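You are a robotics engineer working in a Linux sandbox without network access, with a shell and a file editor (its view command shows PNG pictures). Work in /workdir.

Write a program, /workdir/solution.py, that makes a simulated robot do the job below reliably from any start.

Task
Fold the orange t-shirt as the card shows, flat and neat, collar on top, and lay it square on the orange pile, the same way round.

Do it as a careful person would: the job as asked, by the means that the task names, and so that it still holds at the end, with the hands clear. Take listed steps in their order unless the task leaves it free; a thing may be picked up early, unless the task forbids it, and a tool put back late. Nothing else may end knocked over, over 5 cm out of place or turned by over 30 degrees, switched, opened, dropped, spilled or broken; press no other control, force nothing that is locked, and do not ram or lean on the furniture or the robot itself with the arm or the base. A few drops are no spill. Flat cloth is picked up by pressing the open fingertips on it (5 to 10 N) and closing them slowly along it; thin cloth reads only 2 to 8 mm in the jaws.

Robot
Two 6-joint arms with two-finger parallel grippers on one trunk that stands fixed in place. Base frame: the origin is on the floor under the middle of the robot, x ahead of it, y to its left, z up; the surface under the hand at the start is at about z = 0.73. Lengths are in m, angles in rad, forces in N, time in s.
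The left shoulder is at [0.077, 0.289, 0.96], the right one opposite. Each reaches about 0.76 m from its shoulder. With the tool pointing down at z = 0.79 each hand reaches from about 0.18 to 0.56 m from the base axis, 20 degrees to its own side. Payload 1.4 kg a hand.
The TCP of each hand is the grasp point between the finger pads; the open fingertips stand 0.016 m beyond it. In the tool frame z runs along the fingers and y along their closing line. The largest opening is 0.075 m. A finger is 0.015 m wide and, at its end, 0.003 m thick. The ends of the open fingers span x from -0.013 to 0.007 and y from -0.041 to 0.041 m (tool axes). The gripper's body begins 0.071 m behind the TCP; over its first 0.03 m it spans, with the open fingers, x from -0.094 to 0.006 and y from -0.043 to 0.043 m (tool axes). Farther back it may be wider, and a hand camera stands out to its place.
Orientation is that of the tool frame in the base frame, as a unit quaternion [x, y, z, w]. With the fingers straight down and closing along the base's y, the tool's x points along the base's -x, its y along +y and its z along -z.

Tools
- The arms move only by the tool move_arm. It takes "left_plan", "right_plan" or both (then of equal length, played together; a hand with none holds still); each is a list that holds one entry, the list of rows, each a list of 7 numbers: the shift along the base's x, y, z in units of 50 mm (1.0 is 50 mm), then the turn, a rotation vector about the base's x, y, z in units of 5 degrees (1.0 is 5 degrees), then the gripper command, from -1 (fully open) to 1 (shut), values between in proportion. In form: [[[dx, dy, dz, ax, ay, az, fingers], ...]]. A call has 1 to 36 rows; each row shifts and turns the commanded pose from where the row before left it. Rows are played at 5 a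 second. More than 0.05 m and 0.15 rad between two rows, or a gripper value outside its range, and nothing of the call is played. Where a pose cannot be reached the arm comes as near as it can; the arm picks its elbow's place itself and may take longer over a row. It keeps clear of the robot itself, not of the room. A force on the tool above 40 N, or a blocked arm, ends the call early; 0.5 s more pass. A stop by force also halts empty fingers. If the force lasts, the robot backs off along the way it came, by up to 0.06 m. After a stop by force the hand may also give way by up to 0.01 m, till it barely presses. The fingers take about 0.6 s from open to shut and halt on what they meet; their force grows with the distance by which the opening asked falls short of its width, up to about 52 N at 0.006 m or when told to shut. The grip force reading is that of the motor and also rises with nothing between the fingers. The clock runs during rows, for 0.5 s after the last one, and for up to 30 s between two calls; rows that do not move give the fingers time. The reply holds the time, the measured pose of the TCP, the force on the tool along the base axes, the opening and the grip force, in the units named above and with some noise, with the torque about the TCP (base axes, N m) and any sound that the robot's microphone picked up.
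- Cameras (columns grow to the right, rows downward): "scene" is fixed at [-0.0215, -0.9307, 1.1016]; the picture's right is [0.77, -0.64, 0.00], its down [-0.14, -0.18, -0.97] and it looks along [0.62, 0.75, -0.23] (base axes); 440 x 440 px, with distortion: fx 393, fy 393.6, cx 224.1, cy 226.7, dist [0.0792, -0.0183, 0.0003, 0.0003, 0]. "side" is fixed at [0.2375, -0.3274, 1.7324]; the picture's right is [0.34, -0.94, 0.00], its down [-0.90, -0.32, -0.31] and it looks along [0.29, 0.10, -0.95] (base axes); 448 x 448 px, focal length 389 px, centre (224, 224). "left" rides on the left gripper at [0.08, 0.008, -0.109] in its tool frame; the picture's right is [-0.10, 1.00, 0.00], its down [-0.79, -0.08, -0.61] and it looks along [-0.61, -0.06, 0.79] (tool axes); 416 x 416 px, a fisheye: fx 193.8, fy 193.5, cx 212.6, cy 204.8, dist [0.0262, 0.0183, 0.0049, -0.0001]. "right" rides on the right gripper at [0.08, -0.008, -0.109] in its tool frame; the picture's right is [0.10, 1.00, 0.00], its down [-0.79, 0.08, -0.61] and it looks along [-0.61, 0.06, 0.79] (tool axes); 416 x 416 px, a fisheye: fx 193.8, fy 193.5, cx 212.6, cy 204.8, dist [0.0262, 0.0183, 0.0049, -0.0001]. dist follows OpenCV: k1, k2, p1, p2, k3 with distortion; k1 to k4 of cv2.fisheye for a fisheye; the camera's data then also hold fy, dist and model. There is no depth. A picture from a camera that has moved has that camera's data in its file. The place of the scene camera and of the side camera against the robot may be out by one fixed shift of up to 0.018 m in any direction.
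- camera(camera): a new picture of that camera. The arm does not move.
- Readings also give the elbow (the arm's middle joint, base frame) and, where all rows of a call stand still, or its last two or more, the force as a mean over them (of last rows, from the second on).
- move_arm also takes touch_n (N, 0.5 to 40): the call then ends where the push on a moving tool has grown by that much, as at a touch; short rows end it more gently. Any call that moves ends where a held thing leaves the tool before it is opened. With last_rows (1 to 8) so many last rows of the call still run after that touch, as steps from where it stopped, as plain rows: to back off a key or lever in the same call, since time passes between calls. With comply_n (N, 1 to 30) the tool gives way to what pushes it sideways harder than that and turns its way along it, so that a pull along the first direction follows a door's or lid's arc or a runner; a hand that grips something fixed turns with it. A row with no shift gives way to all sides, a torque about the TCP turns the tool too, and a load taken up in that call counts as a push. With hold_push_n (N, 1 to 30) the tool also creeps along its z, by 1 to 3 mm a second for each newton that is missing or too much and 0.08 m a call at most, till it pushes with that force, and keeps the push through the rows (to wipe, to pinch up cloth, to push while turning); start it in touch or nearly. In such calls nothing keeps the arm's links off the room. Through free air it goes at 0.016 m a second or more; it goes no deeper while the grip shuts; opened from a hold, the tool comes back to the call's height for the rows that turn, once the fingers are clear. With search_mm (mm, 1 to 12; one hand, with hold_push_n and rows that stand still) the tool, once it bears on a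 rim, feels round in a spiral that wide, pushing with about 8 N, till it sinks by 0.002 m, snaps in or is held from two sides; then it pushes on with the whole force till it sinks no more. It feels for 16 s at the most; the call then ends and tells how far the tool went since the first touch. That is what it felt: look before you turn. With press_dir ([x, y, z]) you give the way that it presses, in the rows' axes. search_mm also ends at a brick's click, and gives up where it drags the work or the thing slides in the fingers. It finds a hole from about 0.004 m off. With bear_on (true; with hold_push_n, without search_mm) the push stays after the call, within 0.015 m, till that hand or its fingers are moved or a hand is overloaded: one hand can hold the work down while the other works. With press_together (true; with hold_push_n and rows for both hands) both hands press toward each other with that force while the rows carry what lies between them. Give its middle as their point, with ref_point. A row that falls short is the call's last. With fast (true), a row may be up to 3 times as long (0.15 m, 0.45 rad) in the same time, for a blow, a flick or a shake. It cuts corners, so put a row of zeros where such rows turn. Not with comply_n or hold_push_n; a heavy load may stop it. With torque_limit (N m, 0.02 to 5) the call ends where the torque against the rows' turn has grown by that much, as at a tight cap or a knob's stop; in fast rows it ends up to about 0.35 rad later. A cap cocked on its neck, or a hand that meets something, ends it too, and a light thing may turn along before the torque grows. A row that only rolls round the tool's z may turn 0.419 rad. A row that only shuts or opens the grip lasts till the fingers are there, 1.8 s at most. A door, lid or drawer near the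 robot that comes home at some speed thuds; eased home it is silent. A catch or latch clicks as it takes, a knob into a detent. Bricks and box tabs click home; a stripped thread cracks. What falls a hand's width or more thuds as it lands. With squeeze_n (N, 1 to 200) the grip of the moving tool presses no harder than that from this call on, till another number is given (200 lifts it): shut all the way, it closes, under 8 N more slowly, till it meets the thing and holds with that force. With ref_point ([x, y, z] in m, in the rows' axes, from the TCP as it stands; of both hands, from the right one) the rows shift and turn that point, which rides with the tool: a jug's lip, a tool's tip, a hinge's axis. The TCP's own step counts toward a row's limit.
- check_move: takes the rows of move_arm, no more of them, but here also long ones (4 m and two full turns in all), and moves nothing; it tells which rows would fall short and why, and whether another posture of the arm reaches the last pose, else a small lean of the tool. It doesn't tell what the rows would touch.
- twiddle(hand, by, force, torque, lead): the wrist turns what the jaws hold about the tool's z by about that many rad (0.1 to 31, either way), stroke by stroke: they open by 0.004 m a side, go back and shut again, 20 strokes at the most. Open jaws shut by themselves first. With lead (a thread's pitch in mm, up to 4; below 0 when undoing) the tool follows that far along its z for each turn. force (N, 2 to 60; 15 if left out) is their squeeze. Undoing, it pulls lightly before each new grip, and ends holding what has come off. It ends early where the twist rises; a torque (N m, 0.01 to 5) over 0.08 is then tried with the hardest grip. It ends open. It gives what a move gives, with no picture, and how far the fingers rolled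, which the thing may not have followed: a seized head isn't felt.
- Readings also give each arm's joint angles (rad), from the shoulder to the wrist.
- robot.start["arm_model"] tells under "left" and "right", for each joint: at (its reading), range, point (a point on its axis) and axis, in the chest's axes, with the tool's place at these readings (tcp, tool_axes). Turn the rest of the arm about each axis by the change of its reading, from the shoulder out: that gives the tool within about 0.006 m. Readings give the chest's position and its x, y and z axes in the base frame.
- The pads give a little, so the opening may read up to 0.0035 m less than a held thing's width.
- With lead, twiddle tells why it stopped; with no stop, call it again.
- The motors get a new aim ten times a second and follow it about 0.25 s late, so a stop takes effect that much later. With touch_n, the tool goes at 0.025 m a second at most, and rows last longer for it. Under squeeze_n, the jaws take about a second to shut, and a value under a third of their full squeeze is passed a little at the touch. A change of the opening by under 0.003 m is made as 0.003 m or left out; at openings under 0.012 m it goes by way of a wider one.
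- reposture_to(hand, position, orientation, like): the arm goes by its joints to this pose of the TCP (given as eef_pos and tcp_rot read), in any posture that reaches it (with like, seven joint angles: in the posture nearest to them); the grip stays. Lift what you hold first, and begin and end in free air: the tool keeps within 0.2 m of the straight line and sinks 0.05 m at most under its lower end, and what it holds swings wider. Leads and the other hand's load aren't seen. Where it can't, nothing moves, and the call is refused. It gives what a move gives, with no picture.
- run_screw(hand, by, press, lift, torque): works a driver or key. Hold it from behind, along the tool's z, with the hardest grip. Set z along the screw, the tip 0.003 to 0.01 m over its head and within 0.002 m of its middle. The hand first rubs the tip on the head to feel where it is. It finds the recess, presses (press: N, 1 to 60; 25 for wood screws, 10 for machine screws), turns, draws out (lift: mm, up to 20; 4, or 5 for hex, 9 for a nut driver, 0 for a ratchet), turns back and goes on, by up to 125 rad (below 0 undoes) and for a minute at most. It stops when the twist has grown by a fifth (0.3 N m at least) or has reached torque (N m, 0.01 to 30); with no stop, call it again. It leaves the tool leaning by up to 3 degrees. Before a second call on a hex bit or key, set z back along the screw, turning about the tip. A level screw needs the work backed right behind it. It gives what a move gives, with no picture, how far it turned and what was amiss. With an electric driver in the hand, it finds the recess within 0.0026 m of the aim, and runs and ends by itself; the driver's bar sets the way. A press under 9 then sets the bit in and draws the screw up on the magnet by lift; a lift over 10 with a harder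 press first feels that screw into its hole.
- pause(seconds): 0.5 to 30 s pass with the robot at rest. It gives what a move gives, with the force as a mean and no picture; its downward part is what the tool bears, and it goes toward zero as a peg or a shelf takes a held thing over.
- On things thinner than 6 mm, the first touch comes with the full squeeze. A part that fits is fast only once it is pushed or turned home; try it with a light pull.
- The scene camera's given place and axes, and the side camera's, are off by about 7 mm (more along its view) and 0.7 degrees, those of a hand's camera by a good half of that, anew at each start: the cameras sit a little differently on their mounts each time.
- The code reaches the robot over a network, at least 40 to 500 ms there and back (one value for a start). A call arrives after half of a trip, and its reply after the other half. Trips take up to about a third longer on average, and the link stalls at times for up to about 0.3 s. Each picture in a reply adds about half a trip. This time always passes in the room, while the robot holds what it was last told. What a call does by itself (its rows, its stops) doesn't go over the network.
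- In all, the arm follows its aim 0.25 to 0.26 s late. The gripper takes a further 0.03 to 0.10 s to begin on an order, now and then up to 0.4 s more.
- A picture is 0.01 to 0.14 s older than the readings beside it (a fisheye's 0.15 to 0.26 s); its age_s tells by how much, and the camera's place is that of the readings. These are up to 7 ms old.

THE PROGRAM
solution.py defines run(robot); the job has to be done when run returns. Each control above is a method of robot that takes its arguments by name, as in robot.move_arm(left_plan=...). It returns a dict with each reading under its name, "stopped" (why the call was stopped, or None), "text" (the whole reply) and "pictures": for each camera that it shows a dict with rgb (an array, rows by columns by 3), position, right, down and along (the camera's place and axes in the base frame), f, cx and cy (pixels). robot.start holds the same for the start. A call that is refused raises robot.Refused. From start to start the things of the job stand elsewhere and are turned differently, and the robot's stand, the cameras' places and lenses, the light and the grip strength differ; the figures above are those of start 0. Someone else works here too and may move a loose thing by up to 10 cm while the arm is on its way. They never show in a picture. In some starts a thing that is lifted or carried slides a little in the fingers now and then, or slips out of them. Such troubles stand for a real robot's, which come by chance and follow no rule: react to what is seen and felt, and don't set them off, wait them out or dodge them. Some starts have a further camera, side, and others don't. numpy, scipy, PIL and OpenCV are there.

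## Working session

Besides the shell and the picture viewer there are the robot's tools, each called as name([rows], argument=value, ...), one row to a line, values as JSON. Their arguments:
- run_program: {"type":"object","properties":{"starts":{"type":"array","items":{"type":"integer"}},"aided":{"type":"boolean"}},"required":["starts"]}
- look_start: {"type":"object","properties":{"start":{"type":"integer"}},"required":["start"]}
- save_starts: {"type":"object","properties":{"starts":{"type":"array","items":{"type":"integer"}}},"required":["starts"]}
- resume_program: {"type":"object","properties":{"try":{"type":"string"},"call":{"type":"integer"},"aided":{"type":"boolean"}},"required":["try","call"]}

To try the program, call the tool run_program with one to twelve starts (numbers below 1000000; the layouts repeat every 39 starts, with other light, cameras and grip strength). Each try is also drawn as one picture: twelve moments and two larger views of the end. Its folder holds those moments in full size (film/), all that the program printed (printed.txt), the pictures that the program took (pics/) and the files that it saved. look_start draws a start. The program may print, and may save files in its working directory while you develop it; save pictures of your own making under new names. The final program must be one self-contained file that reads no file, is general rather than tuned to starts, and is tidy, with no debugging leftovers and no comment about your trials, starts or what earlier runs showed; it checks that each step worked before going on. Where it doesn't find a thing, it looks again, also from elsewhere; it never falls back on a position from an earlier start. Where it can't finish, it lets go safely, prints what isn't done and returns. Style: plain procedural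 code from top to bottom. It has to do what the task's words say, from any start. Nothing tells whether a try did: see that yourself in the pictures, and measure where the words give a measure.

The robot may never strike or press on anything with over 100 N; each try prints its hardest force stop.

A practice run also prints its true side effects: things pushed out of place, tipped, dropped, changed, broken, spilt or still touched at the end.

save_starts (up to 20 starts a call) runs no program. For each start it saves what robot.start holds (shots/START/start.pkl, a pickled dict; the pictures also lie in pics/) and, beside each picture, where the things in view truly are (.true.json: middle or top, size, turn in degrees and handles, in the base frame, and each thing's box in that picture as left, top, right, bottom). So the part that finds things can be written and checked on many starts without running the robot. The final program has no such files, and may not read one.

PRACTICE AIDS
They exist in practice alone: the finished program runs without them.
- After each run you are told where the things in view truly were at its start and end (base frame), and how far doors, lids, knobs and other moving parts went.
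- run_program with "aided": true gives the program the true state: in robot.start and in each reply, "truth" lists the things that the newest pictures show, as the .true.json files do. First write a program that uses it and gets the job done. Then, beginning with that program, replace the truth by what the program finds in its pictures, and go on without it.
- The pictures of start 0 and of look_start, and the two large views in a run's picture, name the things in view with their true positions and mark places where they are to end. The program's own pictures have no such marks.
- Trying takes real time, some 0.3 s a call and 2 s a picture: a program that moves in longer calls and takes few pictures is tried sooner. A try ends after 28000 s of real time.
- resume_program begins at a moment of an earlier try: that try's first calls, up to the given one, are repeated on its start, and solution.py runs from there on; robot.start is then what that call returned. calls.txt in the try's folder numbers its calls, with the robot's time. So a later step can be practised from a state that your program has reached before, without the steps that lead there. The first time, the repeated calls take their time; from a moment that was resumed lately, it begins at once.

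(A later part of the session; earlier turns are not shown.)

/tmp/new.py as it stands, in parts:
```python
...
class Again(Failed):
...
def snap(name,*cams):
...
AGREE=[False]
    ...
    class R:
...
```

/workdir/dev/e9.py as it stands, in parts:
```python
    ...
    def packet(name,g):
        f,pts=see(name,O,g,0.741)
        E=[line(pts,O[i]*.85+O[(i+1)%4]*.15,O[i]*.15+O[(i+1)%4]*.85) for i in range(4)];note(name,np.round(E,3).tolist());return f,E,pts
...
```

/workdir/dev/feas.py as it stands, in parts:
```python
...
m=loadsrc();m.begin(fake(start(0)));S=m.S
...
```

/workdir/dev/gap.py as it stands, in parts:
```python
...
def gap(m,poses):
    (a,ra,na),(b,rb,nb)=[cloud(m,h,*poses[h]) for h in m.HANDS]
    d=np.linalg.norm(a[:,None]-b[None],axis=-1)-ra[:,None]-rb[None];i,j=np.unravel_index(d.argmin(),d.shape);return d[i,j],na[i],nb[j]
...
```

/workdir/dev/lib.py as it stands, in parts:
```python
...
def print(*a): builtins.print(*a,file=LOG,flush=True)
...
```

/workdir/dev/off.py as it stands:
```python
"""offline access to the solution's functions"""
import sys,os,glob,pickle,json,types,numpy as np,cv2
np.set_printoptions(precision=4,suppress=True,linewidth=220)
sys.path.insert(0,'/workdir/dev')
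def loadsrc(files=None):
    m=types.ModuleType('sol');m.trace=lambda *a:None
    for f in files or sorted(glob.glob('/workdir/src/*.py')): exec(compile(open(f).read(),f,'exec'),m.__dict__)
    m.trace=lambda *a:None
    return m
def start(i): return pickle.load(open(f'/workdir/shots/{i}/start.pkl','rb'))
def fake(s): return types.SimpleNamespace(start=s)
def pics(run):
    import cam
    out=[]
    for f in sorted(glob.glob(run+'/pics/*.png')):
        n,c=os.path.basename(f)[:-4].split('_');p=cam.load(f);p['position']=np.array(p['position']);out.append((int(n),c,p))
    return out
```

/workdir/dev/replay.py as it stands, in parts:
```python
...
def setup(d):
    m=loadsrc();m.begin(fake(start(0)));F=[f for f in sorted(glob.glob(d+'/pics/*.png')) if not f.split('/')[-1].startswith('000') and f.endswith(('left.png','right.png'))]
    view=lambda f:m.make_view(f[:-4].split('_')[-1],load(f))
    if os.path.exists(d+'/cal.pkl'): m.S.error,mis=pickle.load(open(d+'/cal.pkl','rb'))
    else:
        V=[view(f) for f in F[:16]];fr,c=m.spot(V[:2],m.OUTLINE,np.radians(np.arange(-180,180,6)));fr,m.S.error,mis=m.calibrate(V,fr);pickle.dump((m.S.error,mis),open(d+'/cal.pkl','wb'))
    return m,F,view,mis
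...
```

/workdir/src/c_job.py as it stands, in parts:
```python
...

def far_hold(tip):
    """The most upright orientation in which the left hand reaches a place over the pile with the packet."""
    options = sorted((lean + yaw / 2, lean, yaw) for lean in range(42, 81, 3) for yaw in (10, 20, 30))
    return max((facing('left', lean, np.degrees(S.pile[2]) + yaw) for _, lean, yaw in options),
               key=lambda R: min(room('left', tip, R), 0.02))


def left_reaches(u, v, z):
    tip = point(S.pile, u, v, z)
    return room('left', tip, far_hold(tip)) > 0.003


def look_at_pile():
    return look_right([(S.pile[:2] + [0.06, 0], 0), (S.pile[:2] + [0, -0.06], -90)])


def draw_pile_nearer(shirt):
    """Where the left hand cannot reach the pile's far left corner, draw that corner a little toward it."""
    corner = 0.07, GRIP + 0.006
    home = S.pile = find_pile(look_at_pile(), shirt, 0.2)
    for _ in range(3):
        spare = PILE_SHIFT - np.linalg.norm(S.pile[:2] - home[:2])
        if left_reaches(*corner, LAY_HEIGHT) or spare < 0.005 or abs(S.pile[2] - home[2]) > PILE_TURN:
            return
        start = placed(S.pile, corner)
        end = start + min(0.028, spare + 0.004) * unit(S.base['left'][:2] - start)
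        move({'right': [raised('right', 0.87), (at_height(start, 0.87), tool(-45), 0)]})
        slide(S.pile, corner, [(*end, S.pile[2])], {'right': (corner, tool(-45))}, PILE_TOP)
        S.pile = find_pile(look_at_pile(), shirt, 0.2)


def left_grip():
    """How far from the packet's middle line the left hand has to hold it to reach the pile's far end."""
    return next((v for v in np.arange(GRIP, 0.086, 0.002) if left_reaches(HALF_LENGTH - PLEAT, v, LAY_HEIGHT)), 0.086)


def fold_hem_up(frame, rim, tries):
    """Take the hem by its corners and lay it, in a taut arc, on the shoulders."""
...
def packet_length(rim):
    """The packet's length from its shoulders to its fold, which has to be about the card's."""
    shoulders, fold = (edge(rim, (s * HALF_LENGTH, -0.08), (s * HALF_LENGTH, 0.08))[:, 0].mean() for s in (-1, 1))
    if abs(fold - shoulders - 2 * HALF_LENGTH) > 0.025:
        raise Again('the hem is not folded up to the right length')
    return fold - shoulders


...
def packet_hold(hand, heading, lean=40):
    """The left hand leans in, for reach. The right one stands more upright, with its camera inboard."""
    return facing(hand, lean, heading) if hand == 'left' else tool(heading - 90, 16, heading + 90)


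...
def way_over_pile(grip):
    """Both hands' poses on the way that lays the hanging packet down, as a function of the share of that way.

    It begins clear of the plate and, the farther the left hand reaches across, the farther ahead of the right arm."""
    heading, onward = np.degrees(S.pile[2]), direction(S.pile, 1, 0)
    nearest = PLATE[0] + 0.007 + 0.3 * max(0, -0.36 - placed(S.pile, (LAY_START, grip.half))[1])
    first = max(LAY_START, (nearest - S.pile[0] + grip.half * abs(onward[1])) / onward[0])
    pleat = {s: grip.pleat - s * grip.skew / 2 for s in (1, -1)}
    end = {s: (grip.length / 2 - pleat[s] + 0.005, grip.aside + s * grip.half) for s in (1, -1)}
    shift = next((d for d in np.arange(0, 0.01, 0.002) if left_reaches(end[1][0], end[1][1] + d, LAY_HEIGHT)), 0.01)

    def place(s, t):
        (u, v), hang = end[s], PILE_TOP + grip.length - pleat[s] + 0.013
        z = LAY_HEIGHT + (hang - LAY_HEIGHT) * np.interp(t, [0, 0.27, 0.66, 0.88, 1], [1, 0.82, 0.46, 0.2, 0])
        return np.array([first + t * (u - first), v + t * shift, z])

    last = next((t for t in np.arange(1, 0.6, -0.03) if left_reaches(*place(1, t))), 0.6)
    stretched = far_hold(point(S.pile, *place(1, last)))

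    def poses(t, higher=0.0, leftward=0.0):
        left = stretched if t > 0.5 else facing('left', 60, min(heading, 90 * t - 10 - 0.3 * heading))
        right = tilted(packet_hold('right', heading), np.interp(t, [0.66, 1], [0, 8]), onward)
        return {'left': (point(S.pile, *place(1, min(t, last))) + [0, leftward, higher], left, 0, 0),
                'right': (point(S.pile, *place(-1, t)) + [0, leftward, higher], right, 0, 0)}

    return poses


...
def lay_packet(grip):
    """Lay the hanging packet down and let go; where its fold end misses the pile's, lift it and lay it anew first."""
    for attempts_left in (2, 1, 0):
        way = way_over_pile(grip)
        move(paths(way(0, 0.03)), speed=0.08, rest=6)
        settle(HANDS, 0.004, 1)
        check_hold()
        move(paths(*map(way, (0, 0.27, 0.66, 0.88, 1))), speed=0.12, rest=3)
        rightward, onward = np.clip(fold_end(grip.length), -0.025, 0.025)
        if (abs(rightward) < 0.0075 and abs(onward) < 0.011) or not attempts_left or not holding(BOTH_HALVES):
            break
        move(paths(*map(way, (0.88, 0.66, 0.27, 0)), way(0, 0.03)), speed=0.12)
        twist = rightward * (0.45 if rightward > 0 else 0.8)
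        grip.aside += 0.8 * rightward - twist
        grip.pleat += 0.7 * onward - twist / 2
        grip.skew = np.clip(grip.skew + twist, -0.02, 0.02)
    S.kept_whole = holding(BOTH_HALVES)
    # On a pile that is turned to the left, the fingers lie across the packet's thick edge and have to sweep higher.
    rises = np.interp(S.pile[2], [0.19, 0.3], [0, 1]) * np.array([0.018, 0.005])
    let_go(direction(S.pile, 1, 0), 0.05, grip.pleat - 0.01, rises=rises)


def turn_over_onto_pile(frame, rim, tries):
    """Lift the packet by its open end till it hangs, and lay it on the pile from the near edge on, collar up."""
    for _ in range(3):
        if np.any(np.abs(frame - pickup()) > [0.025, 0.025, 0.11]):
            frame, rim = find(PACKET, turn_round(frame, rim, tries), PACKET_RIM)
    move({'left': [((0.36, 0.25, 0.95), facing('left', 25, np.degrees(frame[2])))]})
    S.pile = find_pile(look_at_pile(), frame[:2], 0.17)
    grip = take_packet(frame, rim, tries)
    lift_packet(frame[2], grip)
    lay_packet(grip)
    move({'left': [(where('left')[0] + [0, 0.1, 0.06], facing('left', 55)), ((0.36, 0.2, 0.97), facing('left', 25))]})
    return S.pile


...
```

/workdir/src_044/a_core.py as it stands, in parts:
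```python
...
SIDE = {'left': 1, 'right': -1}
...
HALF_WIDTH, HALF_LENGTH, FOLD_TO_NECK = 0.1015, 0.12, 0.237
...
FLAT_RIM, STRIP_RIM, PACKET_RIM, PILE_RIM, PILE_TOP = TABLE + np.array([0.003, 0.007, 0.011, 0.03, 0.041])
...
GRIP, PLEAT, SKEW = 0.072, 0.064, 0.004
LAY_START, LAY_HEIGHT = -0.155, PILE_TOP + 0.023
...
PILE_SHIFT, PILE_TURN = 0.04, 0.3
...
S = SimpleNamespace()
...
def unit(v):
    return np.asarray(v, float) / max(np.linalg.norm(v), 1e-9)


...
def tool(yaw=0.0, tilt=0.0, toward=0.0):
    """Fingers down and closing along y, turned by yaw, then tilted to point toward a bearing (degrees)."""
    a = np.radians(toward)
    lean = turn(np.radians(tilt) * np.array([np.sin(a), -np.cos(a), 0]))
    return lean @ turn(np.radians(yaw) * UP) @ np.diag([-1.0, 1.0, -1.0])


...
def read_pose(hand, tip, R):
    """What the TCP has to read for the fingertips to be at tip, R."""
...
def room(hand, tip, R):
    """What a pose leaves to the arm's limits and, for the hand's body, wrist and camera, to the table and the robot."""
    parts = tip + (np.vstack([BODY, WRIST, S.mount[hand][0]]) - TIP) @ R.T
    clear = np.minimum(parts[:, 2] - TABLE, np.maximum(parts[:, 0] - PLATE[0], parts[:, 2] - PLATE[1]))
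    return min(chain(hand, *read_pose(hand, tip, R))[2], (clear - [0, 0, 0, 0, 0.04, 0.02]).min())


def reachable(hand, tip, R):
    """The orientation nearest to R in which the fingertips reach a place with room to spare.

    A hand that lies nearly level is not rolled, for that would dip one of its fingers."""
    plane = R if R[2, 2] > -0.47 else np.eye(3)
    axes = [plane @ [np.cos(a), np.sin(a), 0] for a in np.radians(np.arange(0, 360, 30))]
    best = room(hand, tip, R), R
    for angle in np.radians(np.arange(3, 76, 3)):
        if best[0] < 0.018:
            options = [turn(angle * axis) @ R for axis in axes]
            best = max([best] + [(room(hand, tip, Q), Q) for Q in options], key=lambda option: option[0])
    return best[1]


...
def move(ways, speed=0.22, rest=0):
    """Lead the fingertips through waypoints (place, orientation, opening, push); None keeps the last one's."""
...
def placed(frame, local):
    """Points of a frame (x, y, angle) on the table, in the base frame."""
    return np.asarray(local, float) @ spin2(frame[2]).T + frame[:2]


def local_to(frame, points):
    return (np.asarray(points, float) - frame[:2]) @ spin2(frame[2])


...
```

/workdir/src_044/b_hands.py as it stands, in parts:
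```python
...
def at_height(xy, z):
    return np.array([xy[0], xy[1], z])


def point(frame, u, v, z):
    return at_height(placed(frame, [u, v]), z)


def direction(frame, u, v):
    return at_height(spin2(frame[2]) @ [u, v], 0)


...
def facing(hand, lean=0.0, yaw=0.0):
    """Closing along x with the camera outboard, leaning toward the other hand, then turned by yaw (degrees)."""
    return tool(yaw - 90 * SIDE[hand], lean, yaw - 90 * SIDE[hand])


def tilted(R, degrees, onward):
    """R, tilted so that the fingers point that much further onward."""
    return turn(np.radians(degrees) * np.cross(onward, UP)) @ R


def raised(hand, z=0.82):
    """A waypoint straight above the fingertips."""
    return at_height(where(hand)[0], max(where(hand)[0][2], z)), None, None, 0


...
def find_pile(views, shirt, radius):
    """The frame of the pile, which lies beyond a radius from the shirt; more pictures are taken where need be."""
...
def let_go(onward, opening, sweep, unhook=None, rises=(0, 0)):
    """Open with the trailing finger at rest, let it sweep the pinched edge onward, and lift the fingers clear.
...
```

```bash
cd /workdir; cat > dev/feas2.py <<'E'
import sys;sys.path.insert(0,'/workdir/dev')
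from feas import *
import truths
def draw(n):
    t=truths.pile(n)[0];P=[np.r_[t['centre'][:2],np.radians(t['yaw']+90)]];home=P[0].copy()
    m.find_pile=lambda *a:P[0];m.look_at_pile=lambda:[];m.move=lambda *a,**k:None;m.raised=lambda *a:None
    def slide(frame,middle,stops,spots,z):
        a0=m.placed(frame,middle);d=np.array(stops[0][:2])-a0;d*=1-0.008/np.linalg.norm(d);r=a0-frame[:2];c2=0.088**2
        w=(r[0]*d[1]-r[1]*d[0])/(c2+r@r);P[0]=np.r_[frame[:2]+d-w*np.array([-r[1],r[0]]),frame[2]+w]
    m.slide=slide;m.draw_pile_nearer(None);return P[0],np.linalg.norm(P[0][:2]-home[:2]),np.degrees(P[0][2]-home[2])
def show(n,pile=None):
    pile,sh,tu=draw(n) if pile is None else (pile,0,0);S.pile=pile;lg=m.left_grip()
    grip=m.SimpleNamespace(length=0.245,pleat=0.064,skew=0.004,aside=0.002+(lg-m.GRIP)/2,half=(lg+m.GRIP)/2-0.003)
    way=m.way_over_pile(grip);out=[]
    for args in((0,.035,.03),(0,.03),(0,),(.27,),(.66,),(1,)):
        w=way(*args);P={h:(w[h][0],m.reachable(h,*w[h][:2])) for h in m.HANDS};rd={h:m.read_pose(h,*P[h]) for h in m.HANDS};g=G.gap(m,rd);Q=P['left'][1]
        out.append((g[0]*1e3,min(m.room(h,*P[h]) for h in m.HANDS)*1e3,np.degrees(np.arccos(-Q[2,2])),np.degrees(np.arctan2(Q[1,2],Q[0,2]))+90,np.degrees(np.arcsin(Q[2,1]))))
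    e=m.local_to(S.pile,way(1)['left'][0][:2]);f=m.local_to(S.pile,way(0)['left'][0][:2]);o=np.round(out).astype(int)
    print('%2d (%.3f %.3f %3.0f) sh %2.0f tu %2.0f grip %.3f first %.3f end %.3f %.3f'%(n,*pile[:2],np.degrees(pile[2]),sh*1e3,tu,lg,f[0],*e),'gap',o[:,0].min(),'room',o[:4,1].min(),o[4:,1].min(),'lean',o[1:4,2],'yaw',o[1:4,3],'slope',o[1:4,4])
if __name__=='__main__':
    for n in map(int,sys.argv[1:]) if sys.argv[1:] else range(39): show(n)
E
python3 dev/feas2.py > /tmp/old.txt; cat /tmp/old.txt
```

```text
 0 (0.345 -0.417   2) sh  0 tu  0 grip 0.072 first -0.155 end 0.066 0.071 gap 47 room 19 22 lean [63 60 60] yaw [-10 -11   2] slope [1 0 0]
 1 (0.351 -0.454  21) sh  0 tu  0 grip 0.072 first -0.138 end 0.066 0.071 gap 38 room 19 18 lean [89 86 75] yaw [-14 -14   7] slope [ 8  7 -2]
 2 (0.327 -0.324   7) sh  0 tu  0 grip 0.072 first -0.148 end 0.065 0.071 gap 50 room 18 35 lean [60 60 60] yaw [-12 -12   7] slope [0 0 0]
 3 (0.372 -0.257  -5) sh  0 tu  0 grip 0.072 first -0.155 end 0.065 0.071 gap 59 room 20 27 lean [60 60 60] yaw [-8 -8 -5] slope [0 0 0]
 4 (0.333 -0.378 -15) sh  0 tu  0 grip 0.072 first -0.148 end 0.066 0.071 gap 62 room 19 21 lean [60 60 60] yaw [-15 -15 -15] slope [0 0 0]
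 5 (0.330 -0.358   9) sh  0 tu  0 grip 0.072 first -0.149 end 0.065 0.071 gap 45 room 22 21 lean [60 60 60] yaw [-13 -13   9] slope [0 0 0]
 6 (0.336 -0.402  -9) sh  0 tu  0 grip 0.072 first -0.155 end 0.065 0.071 gap 64 room 19 21 lean [60 60 60] yaw [-9 -9 -9] slope [0 0 0]
 7 (0.369 -0.349  -1) sh  0 tu  0 grip 0.072 first -0.155 end 0.066 0.071 gap 64 room 19 23 lean [60 60 60] yaw [-10 -10  -1] slope [0 0 0]
 8 (0.394 -0.347  15) sh  0 tu  0 grip 0.072 first -0.155 end 0.066 0.071 gap 74 room 18 29 lean [60 60 60] yaw [-14 -14  10] slope [0 0 0]
 9 (0.391 -0.419  13) sh  0 tu  0 grip 0.072 first -0.155 end 0.066 0.071 gap 68 room 18 18 lean [75 72 63] yaw [-12 -13  11] slope [4 3 1]
10 (0.379 -0.450  19) sh 25 tu 11 grip 0.072 first -0.155 end 0.066 0.071 gap 50 room 19 12 lean [89 86 74] yaw [-14 -14  11] slope [8 7 5]
11 (0.449 -0.318  12) sh  0 tu  0 grip 0.072 first -0.155 end 0.065 0.071 gap 81 room 18 20 lean [60 60 60] yaw [-14 -14  11] slope [0 0 0]
12 (0.317 -0.372   1) sh  0 tu  0 grip 0.072 first -0.144 end 0.065 0.071 gap 49 room 18 21 lean [60 60 60] yaw [-10 -10   1] slope [0 0 0]
13 (0.383 -0.364  14) sh  0 tu  0 grip 0.072 first -0.155 end 0.065 0.071 gap 64 room 21 30 lean [63 60 60] yaw [-14 -14  10] slope [1 0 0]
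14 (0.330 -0.386  15) sh  0 tu  0 grip 0.072 first -0.145 end 0.066 0.071 gap 28 room 19 29 lean [63 60 60] yaw [-14 -14  10] slope [1 0 0]
15 (0.317 -0.371   5) sh  0 tu  0 grip 0.072 first -0.140 end 0.066 0.071 gap 45 room 21 31 lean [60 60 60] yaw [-12 -12   5] slope [0 0 0]
16 (0.370 -0.428  -1) sh  0 tu  0 grip 0.072 first -0.155 end 0.066 0.071 gap 66 room 20 9 lean [66 63 63] yaw [-9 -9 -1] slope [1 1 0]
17 (0.316 -0.436  -1) sh  0 tu  0 grip 0.072 first -0.142 end 0.066 0.071 gap 35 room 18 18 lean [63 60 60] yaw [ -9 -10  -1] slope [1 0 0]
18 (0.317 -0.431   2) sh  0 tu  0 grip 0.072 first -0.140 end 0.066 0.071 gap 34 room 18 22 lean [63 63 60] yaw [-10 -10   2] slope [1 1 0]
19 (0.347 -0.402  -1) sh  0 tu  0 grip 0.072 first -0.155 end 0.066 0.071 gap 58 room 18 24 lean [60 60 60] yaw [-10 -10  -1] slope [0 0 0]
20 (0.325 -0.406  -2) sh  0 tu  0 grip 0.072 first -0.151 end 0.066 0.071 gap 44 room 22 24 lean [60 60 60] yaw [-9 -9 -2] slope [0 0 0]
21 (0.356 -0.464  14) sh 23 tu 12 grip 0.072 first -0.150 end 0.065 0.071 gap 40 room 19 6 lean [86 83 75] yaw [-12 -12   9] slope [ 6  6 -3]
22 (0.384 -0.299   9) sh  0 tu  0 grip 0.072 first -0.155 end 0.065 0.071 gap 59 room 19 26 lean [60 60 60] yaw [-13 -13   9] slope [0 0 0]
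23 (0.363 -0.458   9) sh 28 tu 17 grip 0.072 first -0.155 end 0.065 0.071 gap 46 room 18 5 lean [78 78 72] yaw [-11 -11   8] slope [ 4  4 -2]
24 (0.403 -0.334   3) sh  0 tu  0 grip 0.072 first -0.155 end 0.066 0.071 gap 84 room 18 24 lean [60 60 60] yaw [-11 -11   3] slope [0 0 0]
25 (0.316 -0.326   2) sh  0 tu  0 grip 0.072 first -0.142 end 0.066 0.071 gap 48 room 18 28 lean [60 60 60] yaw [-11 -11   2] slope [0 0 0]
26 (0.360 -0.355  -5) sh  0 tu  0 grip 0.072 first -0.155 end 0.065 0.071 gap 61 room 20 20 lean [60 60 60] yaw [-8 -8 -5] slope [0 0 0]
27 (0.332 -0.329  -2) sh  0 tu  0 grip 0.072 first -0.155 end 0.066 0.071 gap 47 room 18 29 lean [60 60 60] yaw [-9 -9 -2] slope [0 0 0]
28 (0.391 -0.443   7) sh 10 tu  6 grip 0.072 first -0.155 end 0.066 0.077 gap 74 room 19 5 lean [75 72 68] yaw [-11 -11   9] slope [3 3 3]
29 (0.312 -0.366  -8) sh  0 tu  0 grip 0.072 first -0.132 end 0.066 0.071 gap 55 room 18 22 lean [60 60 60] yaw [-8 -8 -8] slope [0 0 0]
30 (0.302 -0.434  -1) sh  0 tu  0 grip 0.072 first -0.128 end 0.066 0.071 gap 35 room 19 21 lean [63 60 60] yaw [ -9 -10  -1] slope [1 0 0]
31 (0.330 -0.404 -13) sh  0 tu  0 grip 0.072 first -0.146 end 0.066 0.071 gap 67 room 19 19 lean [60 60 60] yaw [-13 -13 -13] slope [0 0 0]
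32 (0.372 -0.396  -1) sh  0 tu  0 grip 0.072 first -0.155 end 0.066 0.071 gap 65 room 20 23 lean [60 60 60] yaw [-10 -10  -1] slope [0 0 0]
33 (0.406 -0.296 -13) sh  0 tu  0 grip 0.072 first -0.155 end 0.066 0.071 gap 91 room 21 22 lean [60 60 60] yaw [-13 -13 -13] slope [0 0 0]
34 (0.374 -0.448  12) sh 21 tu 12 grip 0.072 first -0.155 end 0.066 0.071 gap 53 room 18 9 lean [80 78 69] yaw [-12 -12  12] slope [5 4 3]
35 (0.311 -0.364   0) sh  0 tu  0 grip 0.072 first -0.139 end 0.066 0.071 gap 53 room 19 28 lean [60 60 60] yaw [-10 -10   0] slope [0 0 0]
36 (0.346 -0.492  27) sh 16 tu  4 grip 0.080 first -0.112 end 0.066 0.079 gap -27 room 10 9 lean [92 92 91] yaw [2 2 9] slope [71 71 13]
37 (0.371 -0.408   4) sh  0 tu  0 grip 0.072 first -0.155 end 0.066 0.071 gap 63 room 19 21 lean [63 60 60] yaw [-11 -11   4] slope [1 0 0]
38 (0.336 -0.406   7) sh  0 tu  0 grip 0.072 first -0.155 end 0.065 0.071 gap 33 room 20 25 lean [63 60 60] yaw [-12 -12   7] slope [1 0 0]
```

```bash
cd /workdir; python3 - <<'E'
import re
p='src/c_job.py';s=open(p).read()
old=s[s.index('def draw_pile_nearer'):s.index('def left_grip')]
new='''def draw_pile_nearer(shirt):
    """Where the left hand cannot reach along the pile's left side, draw the pile a little toward it.

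    Drawn by its far corner, the pile turns that corner nearer; one that is turned already is drawn straight across."""
    home = S.pile = find_pile(look_at_pile(), shirt, 0.2)
    for _ in range(3):
        spare = PILE_SHIFT - np.linalg.norm(S.pile[:2] - home[:2])
        near_end = room('left', point(S.pile, -0.13, GRIP, 0.99), facing('left', 88, -10)) > 0.003
        far_end = left_reaches(0.07, GRIP + 0.006, LAY_HEIGHT)
        if (near_end and far_end) or spare < 0.005 or abs(S.pile[2] - home[2]) > PILE_TURN:
            return
        press = 0.07 if S.pile[2] < 0.25 else 0.025, GRIP + 0.006
        start = placed(S.pile, press)
        way = unit(S.base['left'][:2] - start) if S.pile[2] < 0.25 else np.array([0, 1])
        end = start + min(0.028, spare + 0.004) * way
        move({'right': [raised('right', 0.87), (at_height(start, 0.87), tool(-45), 0)]})
        slide(S.pile, press, [(*end, S.pile[2])], {'right': (press, tool(-45))}, PILE_TOP)
        S.pile = find_pile(look_at_pile(), shirt, 0.2)


'''
s=s.replace(old,new)
s=s.replace("if abs(fold - shoulders - 2 * HALF_LENGTH) > 0.025:","if abs(fold - shoulders - 2 * HALF_LENGTH) > 0.04:")
open(p,'w').write(s)
p='src/a_core.py';s=open(p).read()
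s=s.replace("R if R[2, 2] > -0.47 else","R if R[2, 2] > -0.52 else")
open(p,'w').write(s)
E
python3 dev/feas2.py > /tmp/new.txt; diff /tmp/old.txt /tmp/new.txt | grep '^>'
```

```text
>  0 (0.345 -0.417   2) sh  0 tu  0 grip 0.072 first -0.155 end 0.066 0.071 gap 47 room 19 22 lean [63 60 60] yaw [ -9 -11   2] slope [1 0 0]
>  1 (0.351 -0.454  21) sh  0 tu  0 grip 0.072 first -0.138 end 0.066 0.071 gap 24 room 20 18 lean [84 81 75] yaw [-3 -4  8] slope [4 4 0]
>  9 (0.391 -0.419  13) sh  0 tu  0 grip 0.072 first -0.155 end 0.066 0.071 gap 62 room 18 18 lean [71 71 63] yaw [-8 -8 10] slope [3 3 0]
> 10 (0.379 -0.450  19) sh 25 tu 11 grip 0.072 first -0.155 end 0.066 0.071 gap 35 room 20 12 lean [84 81 75] yaw [-3 -4  9] slope [4 4 0]
> 13 (0.383 -0.364  14) sh  0 tu  0 grip 0.072 first -0.155 end 0.065 0.071 gap 63 room 21 30 lean [63 60 60] yaw [-13 -14  10] slope [1 0 0]
> 14 (0.330 -0.386  15) sh  0 tu  0 grip 0.072 first -0.145 end 0.066 0.071 gap 28 room 19 29 lean [63 60 60] yaw [-13 -14  10] slope [1 0 0]
> 16 (0.370 -0.428  -1) sh  0 tu  0 grip 0.072 first -0.155 end 0.066 0.071 gap 66 room 20 9 lean [65 63 63] yaw [-6 -8  1] slope [1 1 1]
> 17 (0.316 -0.436  -1) sh  0 tu  0 grip 0.072 first -0.142 end 0.066 0.071 gap 35 room 18 18 lean [63 60 60] yaw [ -8 -10  -1] slope [1 0 0]
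> 18 (0.317 -0.431   2) sh  0 tu  0 grip 0.072 first -0.140 end 0.066 0.071 gap 32 room 19 22 lean [63 63 60] yaw [-9 -9  2] slope [1 1 0]
> 21 (0.356 -0.464  14) sh 23 tu 12 grip 0.072 first -0.150 end 0.065 0.071 gap 27 room 20 6 lean [81 79 75] yaw [-2 -4 10] slope [4 4 0]
> 23 (0.363 -0.458   9) sh 28 tu 17 grip 0.072 first -0.155 end 0.065 0.071 gap 36 room 19 5 lean [76 73 72] yaw [-4 -5  9] slope [3 3 0]
> 28 (0.391 -0.443   7) sh 10 tu  6 grip 0.072 first -0.155 end 0.066 0.077 gap 67 room 20 5 lean [73 71 69] yaw [-4 -6  7] slope [3 3 0]
> 30 (0.302 -0.434  -1) sh  0 tu  0 grip 0.072 first -0.128 end 0.066 0.071 gap 35 room 19 21 lean [63 60 60] yaw [ -8 -10  -1] slope [1 0 0]
> 34 (0.374 -0.448  12) sh 21 tu 12 grip 0.072 first -0.155 end 0.066 0.071 gap 43 room 18 9 lean [76 73 69] yaw [-4 -6 11] slope [3 3 0]
> 36 (0.346 -0.472  22) sh 36 tu -1 grip 0.072 first -0.125 end 0.066 0.071 gap 25 room 20 11 lean [92 89 81] yaw [ 1 -1  8] slope [4 4 0]
> 37 (0.371 -0.408   4) sh  0 tu  0 grip 0.072 first -0.155 end 0.066 0.071 gap 63 room 19 21 lean [63 60 60] yaw [-10 -11   4] slope [1 0 0]
> 38 (0.336 -0.406   7) sh  0 tu  0 grip 0.072 first -0.155 end 0.065 0.071 gap 33 room 20 25 lean [63 60 60] yaw [-10 -12   7] slope [1 0 0]
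```

```bash
cd /workdir; python3 - <<'E'
p='src/c_job.py';s=open(p).read()
old=s[s.index('def far_hold'):s.index('def left_reaches')]
new='''def leaning(tip, options):
    """The first of these (lean, yaw) of the left hand that leaves it room at a place, or else the best of them."""
    return max((facing('left', *option) for option in options), key=lambda R: min(room('left', tip, R), 0.02))


def far_hold(tip):
    """The most upright orientation in which the left hand reaches a place over the pile with the packet."""
    options = sorted((lean + yaw / 2, lean, yaw) for lean in range(42, 81, 3) for yaw in (10, 20, 30))
    return leaning(tip, [(lean, np.degrees(S.pile[2]) + yaw) for _, lean, yaw in options])


'''
s=s.replace(old,new)
old=s[s.index("        left = stretched if t > 0.5"):s.index("    return poses")]
new='''        tips = {hand: point(S.pile, *place(s, min(t, last) if hand == 'left' else t)) + [0, leftward, higher]
                for hand, s in SIDE.items()}
        yaw = min(heading, 90 * t - 10 - 0.3 * heading)
        left = stretched if t > 0.5 else leaning(tips['left'], [(lean, yaw) for lean in range(60, 91, 3)])
        right = tilted(packet_hold('right', heading), np.interp(t, [0.66, 1], [0, 8]), onward)
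        return {'left': (tips['left'], left, 0, 0), 'right': (tips['right'], right, 0, 0)}

'''
s=s.replace(old,new)
open(p,'w').write(s)
p='src/a_core.py';s=open(p).read()
s=s.replace("R if R[2, 2] > -0.52 else","R if R[2, 2] > -0.47 else")
open(p,'w').write(s)
E
python3 dev/feas2.py > /tmp/new.txt; diff /tmp/old.txt /tmp/new.txt | grep '^>'
```

```text
>  0 (0.345 -0.417   2) sh  0 tu  0 grip 0.072 first -0.155 end 0.066 0.071 gap 47 room 19 22 lean [63 60 60] yaw [-11 -11   2] slope [0 0 0]
>  1 (0.351 -0.454  21) sh  0 tu  0 grip 0.072 first -0.138 end 0.066 0.071 gap 51 room 20 18 lean [91 91 75] yaw [-14 -14   8] slope [0 0 0]
>  9 (0.391 -0.419  13) sh  0 tu  0 grip 0.072 first -0.155 end 0.066 0.071 gap 74 room 18 18 lean [75 72 66] yaw [-14 -14  10] slope [0 0 0]
> 10 (0.379 -0.450  19) sh 25 tu 11 grip 0.072 first -0.155 end 0.066 0.071 gap 62 room 20 12 lean [91 91 75] yaw [-13 -13   9] slope [0 0 0]
> 13 (0.383 -0.364  14) sh  0 tu  0 grip 0.072 first -0.155 end 0.065 0.071 gap 64 room 21 30 lean [63 60 60] yaw [-14 -14  10] slope [0 0 0]
> 14 (0.330 -0.386  15) sh  0 tu  0 grip 0.072 first -0.145 end 0.066 0.071 gap 28 room 19 29 lean [63 60 60] yaw [-14 -14  10] slope [0 0 0]
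> 16 (0.370 -0.428  -1) sh  0 tu  0 grip 0.072 first -0.155 end 0.066 0.071 gap 66 room 20 9 lean [66 63 63] yaw [-10 -10  -1] slope [0 0 0]
> 17 (0.316 -0.436  -1) sh  0 tu  0 grip 0.072 first -0.142 end 0.066 0.071 gap 35 room 18 18 lean [63 60 60] yaw [-10 -10  -1] slope [0 0 0]
> 18 (0.317 -0.431   2) sh  0 tu  0 grip 0.072 first -0.140 end 0.066 0.071 gap 35 room 20 22 lean [66 63 60] yaw [-11 -11   2] slope [0 0 0]
> 21 (0.356 -0.464  14) sh 23 tu 12 grip 0.072 first -0.150 end 0.065 0.071 gap 53 room 20 6 lean [90 87 75] yaw [-14 -14  10] slope [0 0 0]
> 23 (0.363 -0.458   9) sh 28 tu 17 grip 0.072 first -0.155 end 0.065 0.071 gap 53 room 19 5 lean [81 78 72] yaw [-13 -13   9] slope [0 0 0]
> 28 (0.391 -0.443   7) sh 10 tu  6 grip 0.072 first -0.155 end 0.066 0.077 gap 81 room 20 5 lean [78 75 69] yaw [-12 -12   7] slope [0 0 0]
> 30 (0.302 -0.434  -1) sh  0 tu  0 grip 0.072 first -0.128 end 0.066 0.071 gap 35 room 19 21 lean [63 60 60] yaw [-10 -10  -1] slope [0 0 0]
> 34 (0.374 -0.448  12) sh 21 tu 12 grip 0.072 first -0.155 end 0.066 0.071 gap 61 room 18 9 lean [81 78 69] yaw [-14 -14  11] slope [0 0 0]
> 36 (0.346 -0.472  22) sh 36 tu -1 grip 0.072 first -0.125 end 0.066 0.071 gap 45 room 19 11 lean [96 96 81] yaw [-6 -6  8] slope [-1 -1  0]
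> 37 (0.371 -0.408   4) sh  0 tu  0 grip 0.072 first -0.155 end 0.066 0.071 gap 63 room 19 21 lean [63 60 60] yaw [-11 -11   4] slope [0 0 0]
> 38 (0.336 -0.406   7) sh  0 tu  0 grip 0.072 first -0.155 end 0.065 0.071 gap 33 room 20 25 lean [63 60 60] yaw [-12 -12   7] slope [0 0 0]
```

```bash
cd /workdir; cat dev/midc.py; ls runs/044_start35/pics | tail -16; tail -32 runs/044_start35/calls.txt | tr '\n' ';'
```

```text
"""midc.py RUN:n:x,y,turn ... : the end-of-lay views of clean runs, rectified, with the measure"""
import sys;sys.path.insert(0,'/workdir/dev')
from replay import *
ims=[]
for a in sys.argv[1:]:
    run,n,p=a.split(':');x,y,t=map(float,p.split(','));fr=np.array([x,y,np.radians(t+90)])
    m,F,view,mis=setup(f'/workdir/runs/{run}_start{n}');k=max(i for i,f in enumerate(F) if f.endswith('left.png'))
    V=[view(f) for f in F[k-2:k]];m.look_right=lambda more:[];m.S.pile=m.find_pile(V,np.array([0.41,fr[1]+0.33]),0.17);out=[]
    for f in F[k+2:-2]:
        v=view(f);m.take=lambda *a:[v];out.append(np.round(np.array(m.fold_end(0.24))*1e3))
    print(n,*out)
    g=m.grid(-0.19,0.13,-0.14,0.14,0.0009)[::-1,::-1];im=m.sample(v,v.picture['rgb'],np.dstack([m.placed(m.S.pile,g),np.full(g.shape[:2],0.786)]))[:,:,::-1].copy()
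    px=lambda u,w:(int((g[0,0,1]-w)/0.0009),int((g[0,0,0]-u)/0.0009));cv2.rectangle(im,px(.122,.1075),px(-.122,-.1075),(255,0,0),1);cv2.putText(im,n,(5,15),0,0.55,(255,0,0),2);ims.append(im)
while len(ims)%6 and len(ims)>6: ims.append(ims[0]*0)
cv2.imwrite('/tmp/b.png',np.vstack([np.hstack(ims[i:i+6]) for i in range(0,len(ims),6)]))
145_right.json
145_right.png
149_right.json
149_right.png
151_right.json
151_right.png
154_left.json
154_left.png
155_right.json
155_right.png
168_right.json
168_right.png
183_right.json
183_right.png
185_right.json
185_right.png
123 196.4 s move_arm;124 196.5 s camera;125 200.5 s move_arm;126 200.6 s camera;127 202.7 s move_arm;128 205.1 s move_arm;129 205.2 s camera;130 205.3 s camera;131 206.8 s move_arm;132 207.8 s move_arm;133 209.3 s move_arm;134 217.9 s move_arm;135 219.5 s move_arm;136 225.8 s move_arm;137 227.9 s move_arm;138 228.9 s move_arm;139 233.3 s move_arm;140 233.4 s camera;141 236.8 s move_arm;142 240.0 s move_arm;143 247.9 s move_arm;144 250.3 s move_arm;145 258.8 s move_arm;146 263.5 s move_arm;147 271.4 s move_arm;148 274.8 s move_arm;149 282.7 s move_arm;150 286.1 s move_arm;151 290.3 s move_arm;152 290.3 s camera;153 294.4 s move_arm;154 294.5 s camera;
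```

```bash
cd /workdir; python3 dev/midc.py 044:35:0.311,-0.364,-90 044:34:0.391,-0.449,-70; python3 dev/replay.py 044 35:0.311,-0.364,-90 34:0.391,-0.449,-70; python3 -c "
import cv2,numpy as np
a=cv2.imread('/tmp/a.png');b=cv2.imread('/tmp/b.png');h=min(len(a),len(b));cv2.imwrite('/tmp/a.png',cv2.resize(np.hstack([b[:h],a[:h]]),None,fx=1.4,fy=1.4))"
```

```text
35 [-1. -1.]
34 [1. 2.]
35 pics 59 calibration miss max 0.0010
34 pics 63 calibration miss max 0.0009
```

View /tmp/a.png

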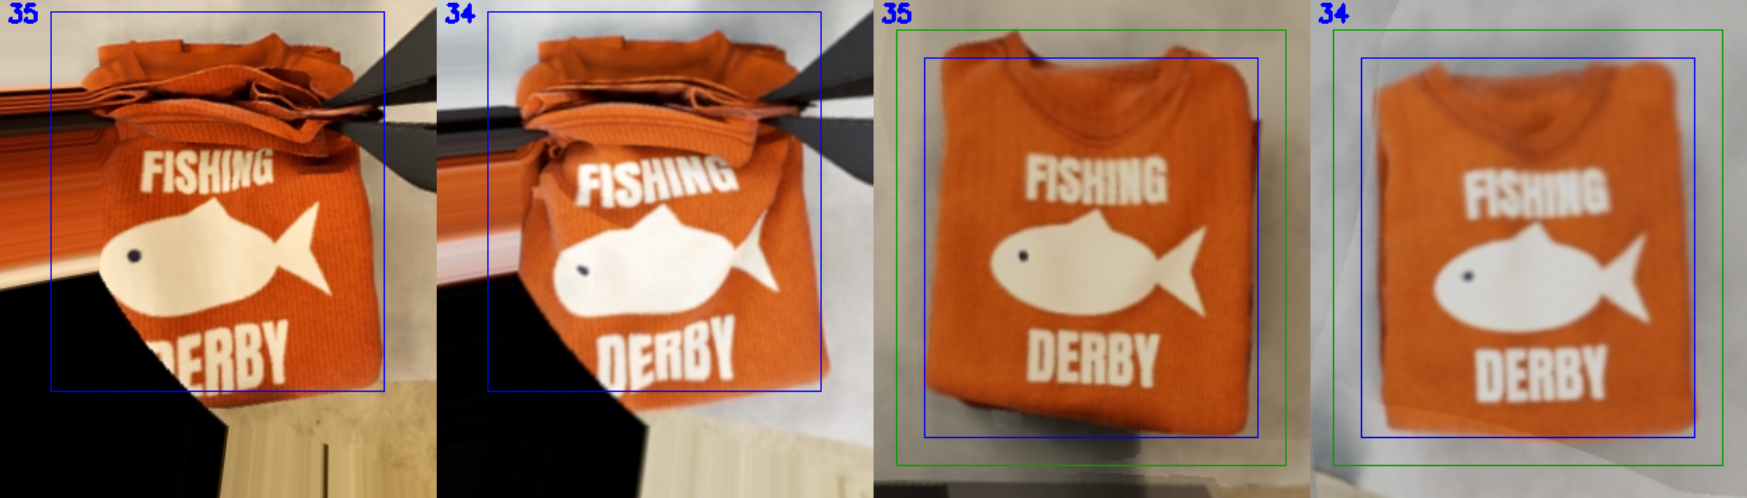

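```bash
cd /workdir; cat > /tmp/p34.py <<'E'
import sys;sys.path.insert(0,'/workdir/dev')
from replay import *
m,F,view,mis=setup('/workdir/runs/044_start34');m.look_right=lambda more:[]
N=[f.split('/')[-1] for f in F];print(N[30:])
for i in range(30,len(F)-1):
    if N[i].endswith('right.png') and N[i+1].endswith('right.png') and int(N[i+1][:3])-int(N[i][:3])==2:
        V=[view(F[i]),view(F[i+1])]
        try: p=m.find_pile(V,np.array([0.43,-0.1]),0.2);print(N[i],p[:2],np.degrees(p[2]))
        except Exception as e: print(N[i],e)
E
python3 /tmp/p34.py; cat dev/drag.py | cut -c1-250
```

```text
['079_left.png', '080_right.png', '089_right.png', '091_right.png', '102_right.png', '105_right.png', '114_right.png', '117_right.png', '119_left.png', '120_right.png', '123_left.png', '124_right.png', '135_left.png', '136_right.png', '138_left.png', '139_right.png', '146_left.png', '147_right.png', '149_left.png', '150_right.png', '158_left.png', '159_right.png', '162_left.png', '163_right.png', '170_left.png', '171_right.png', '175_right.png', '177_right.png', '181_left.png', '182_right.png', '193_right.png', '208_right.png', '211_right.png']
089_right.png [ 0.374  -0.4721] -1.6403187152183634
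175_right.png [ 0.3721 -0.4493] 9.500906683597695
import sys,re,glob,pickle,numpy as np
rows=[]
for run in sys.argv[1:]:
  for d in sorted(glob.glob(f'/workdir/runs/{run}_start*')):
    T={};t=None;last=None;hands=None
    for l in open(d+'/log.txt'):
        if l.startswith('   truth'): t=eval(l[8:])
        elif l.startswith('  t='): last=l
        elif l.startswith('MID'): hands=last
        elif l.startswith('   pile') and t and re.match('mid|end',t['snap']):
            t['pile']=np.array(re.findall(r'-?\d+\.\d+',l),float);T[t['snap'][:3]]=t
    if len(T)<2: continue
    x=T['mid']['pile'];a=np.radians(x[3]+90);c,s=np.cos(a),np.sin(a)
    def loc(p): p=np.atleast_2d(p);q=p[:,:2]-x[:2];return 1e3*np.stack([q[:,0]*c+q[:,1]*s,-q[:,0]*s+q[:,1]*c,p[:,2]-0.771],-1)
    Q={k:(lambda C:[C[np.argmax(C[:,0]*a+C[:,1]*b)] for a,b in((-1,1),(-1,-1))])(loc(t['corners'])) for k,t in T.items()}
    dl,dr=[Q['end'][i][0]-Q['mid'][i][0] for i in(0,1)];z=[float(v.split()[2]) for v in re.findall(r'[lr] \[([^\]]*)\]',hands)]
    dc=loc(T['end']['centre'])[0,0]-loc(T['mid']['centre'])[0,0]
    rows.append([dc,dl,dr,*(1e3*(np.array(z)-0.771)),1e3*(T['mid']['top_z']-0.771),loc(T['mid']['neck'])[0,2],np.degrees(a),loc(T['end']['neck'])[0,2],d[-12:]])
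for r in sorted(rows,key=lambda r:-r[0]): print(r[-1],'centre %3.0f  foldL %3.0f foldR %3.0f | hand z %3.0f %3.0f top %3.0f neckz %3.0f yaw %3.0f | end neck z %3.0f'%tuple(r[:-1]))
print(np.corrcoef(np.array([r[:-1] for r in rows],float).T)[0].round(2))
```

```bash
cd /workdir; python3 - <<'E'
p='src/c_job.py';s=open(p).read()
old=s[s.index("    # On a pile that is turned to the left, the fingers"):s.index("def turn_over_onto_pile")]
new='''    # The left fingers lie nearly level and have to sweep higher, or they drag the packet's thick edge along.
    let_go(direction(S.pile, 1, 0), 0.05, grip.pleat - 0.01, rises=(0.016, 0.005))


'''
s=s.replace(old,new)
open(p,'w').write(s)
E
cat > dev/v5.py <<'E'
AGREE[0]=True
@wrap
def _overhang(old):
    snap('end2','scene');return old()
@wrap
def _stroke_collar(old):
    snap('rel','scene','right');old();snap('str','scene','right')
E
bash dev/build.sh v5.py; python3 dev/mock.py 36 34 1 23 2>&1 | cut -c1-170; rm -rf src_045; cp -r src src_045
```

```text
start 36 [ 0.174 -0.1    0.   ] [ 0.347  -0.508   0.4014]
  call 32 turn_collar_away right to [ 0.661  -0.0592  0.736 ] room 0.018 camz 0.765 camx 0.445
  pile -> [ 0.3461 -0.4861  0.3901] shift 0.022 turn -0.7
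  pile -> [ 0.3455 -0.4701  0.3828] shift 0.038 turn -1.1
  call 67 turn_round left to [0.6539 0.067  0.74  ] room 0.033 camz 0.746 camx 0.644
  call 68 turn_round left to [0.3426 0.0012 0.74  ] room 0.021 camz 0.756 camx 0.280
  call 133 turn_over_onto_pile GAP 0.004 rail upper t=318
  call 134 turn_over_onto_pile GAP 0.018 rail upper t=325
  call 135 turn_over_onto_pile GAP 0.005 rail upper t=327
  call 136 turn_over_onto_pile GAP -0.001 rail upper t=329
  time 387 calls 146
start 34 [ 0.224 -0.1    0.   ] [ 0.377 -0.469  0.   ]
  call 32 turn_collar_away right to [ 0.661  -0.0592  0.736 ] room 0.018 camz 0.765 camx 0.445
  pile -> [ 0.3753 -0.458   0.1165] shift 0.011 turn 6.7
  pile -> [ 0.3741 -0.4455  0.2276] shift 0.024 turn 13.0
  call 67 turn_round left to [0.6539 0.067  0.74  ] room 0.033 camz 0.746 camx 0.644
  call 68 turn_round left to [0.3426 0.0012 0.74  ] room 0.021 camz 0.756 camx 0.280
  call 133 turn_over_onto_pile GAP 0.015 rail upper t=318
  call 135 turn_over_onto_pile GAP 0.017 rail upper t=327
  call 136 turn_over_onto_pile GAP 0.015 rail upper t=329
  call 137 turn_over_onto_pile left to [ 0.4877 -0.3081  0.87  ] room 0.021 camz 0.763 camx 0.347
  time 387 calls 146
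start 1 [ 0.174 -0.05   0.   ] [ 0.351  -0.454   0.3665]
  call 49 turn_round left to [0.6539 0.067  0.74  ] room 0.033 camz 0.746 camx 0.644
  call 50 turn_round left to [0.3426 0.0012 0.74  ] room 0.021 camz 0.756 camx 0.280
  call 115 turn_over_onto_pile GAP -0.001 rail upper t=281
  call 116 turn_over_onto_pile GAP 0.006 rail upper t=288
  call 117 turn_over_onto_pile GAP -0.000 rail upper t=290
  call 118 turn_over_onto_pile GAP -0.003 rail upper t=291
  time 350 calls 128
start 23 [ 0.224 -0.1    0.   ] [ 0.367  -0.486  -0.1396]
  call 32 turn_collar_away right to [ 0.661  -0.0592  0.736 ] room 0.018 camz 0.765 camx 0.445
  pile -> [ 0.3647 -0.4763 -0.0191] shift 0.010 turn 6.9
  pile -> [ 0.3632 -0.4653  0.0975] shift 0.021 turn 13.6
  pile -> [ 0.3624 -0.4557  0.1829] shift 0.031 turn 18.5
  call 76 turn_round left to [0.6539 0.067  0.74  ] room 0.033 camz 0.746 camx 0.644
  call 77 turn_round left to [0.3426 0.0012 0.74  ] room 0.021 camz 0.756 camx 0.280
  call 142 turn_over_onto_pile GAP 0.009 rail upper t=337
  call 143 turn_over_onto_pile GAP 0.011 rail upper t=344
  call 144 turn_over_onto_pile GAP 0.007 rail upper t=346
  call 145 turn_over_onto_pile GAP 0.004 rail upper t=347
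  call 146 turn_over_onto_pile left to [ 0.482  -0.3235  0.87  ] room 0.017 camz 0.762 camx 0.347
  time 405 calls 155
```

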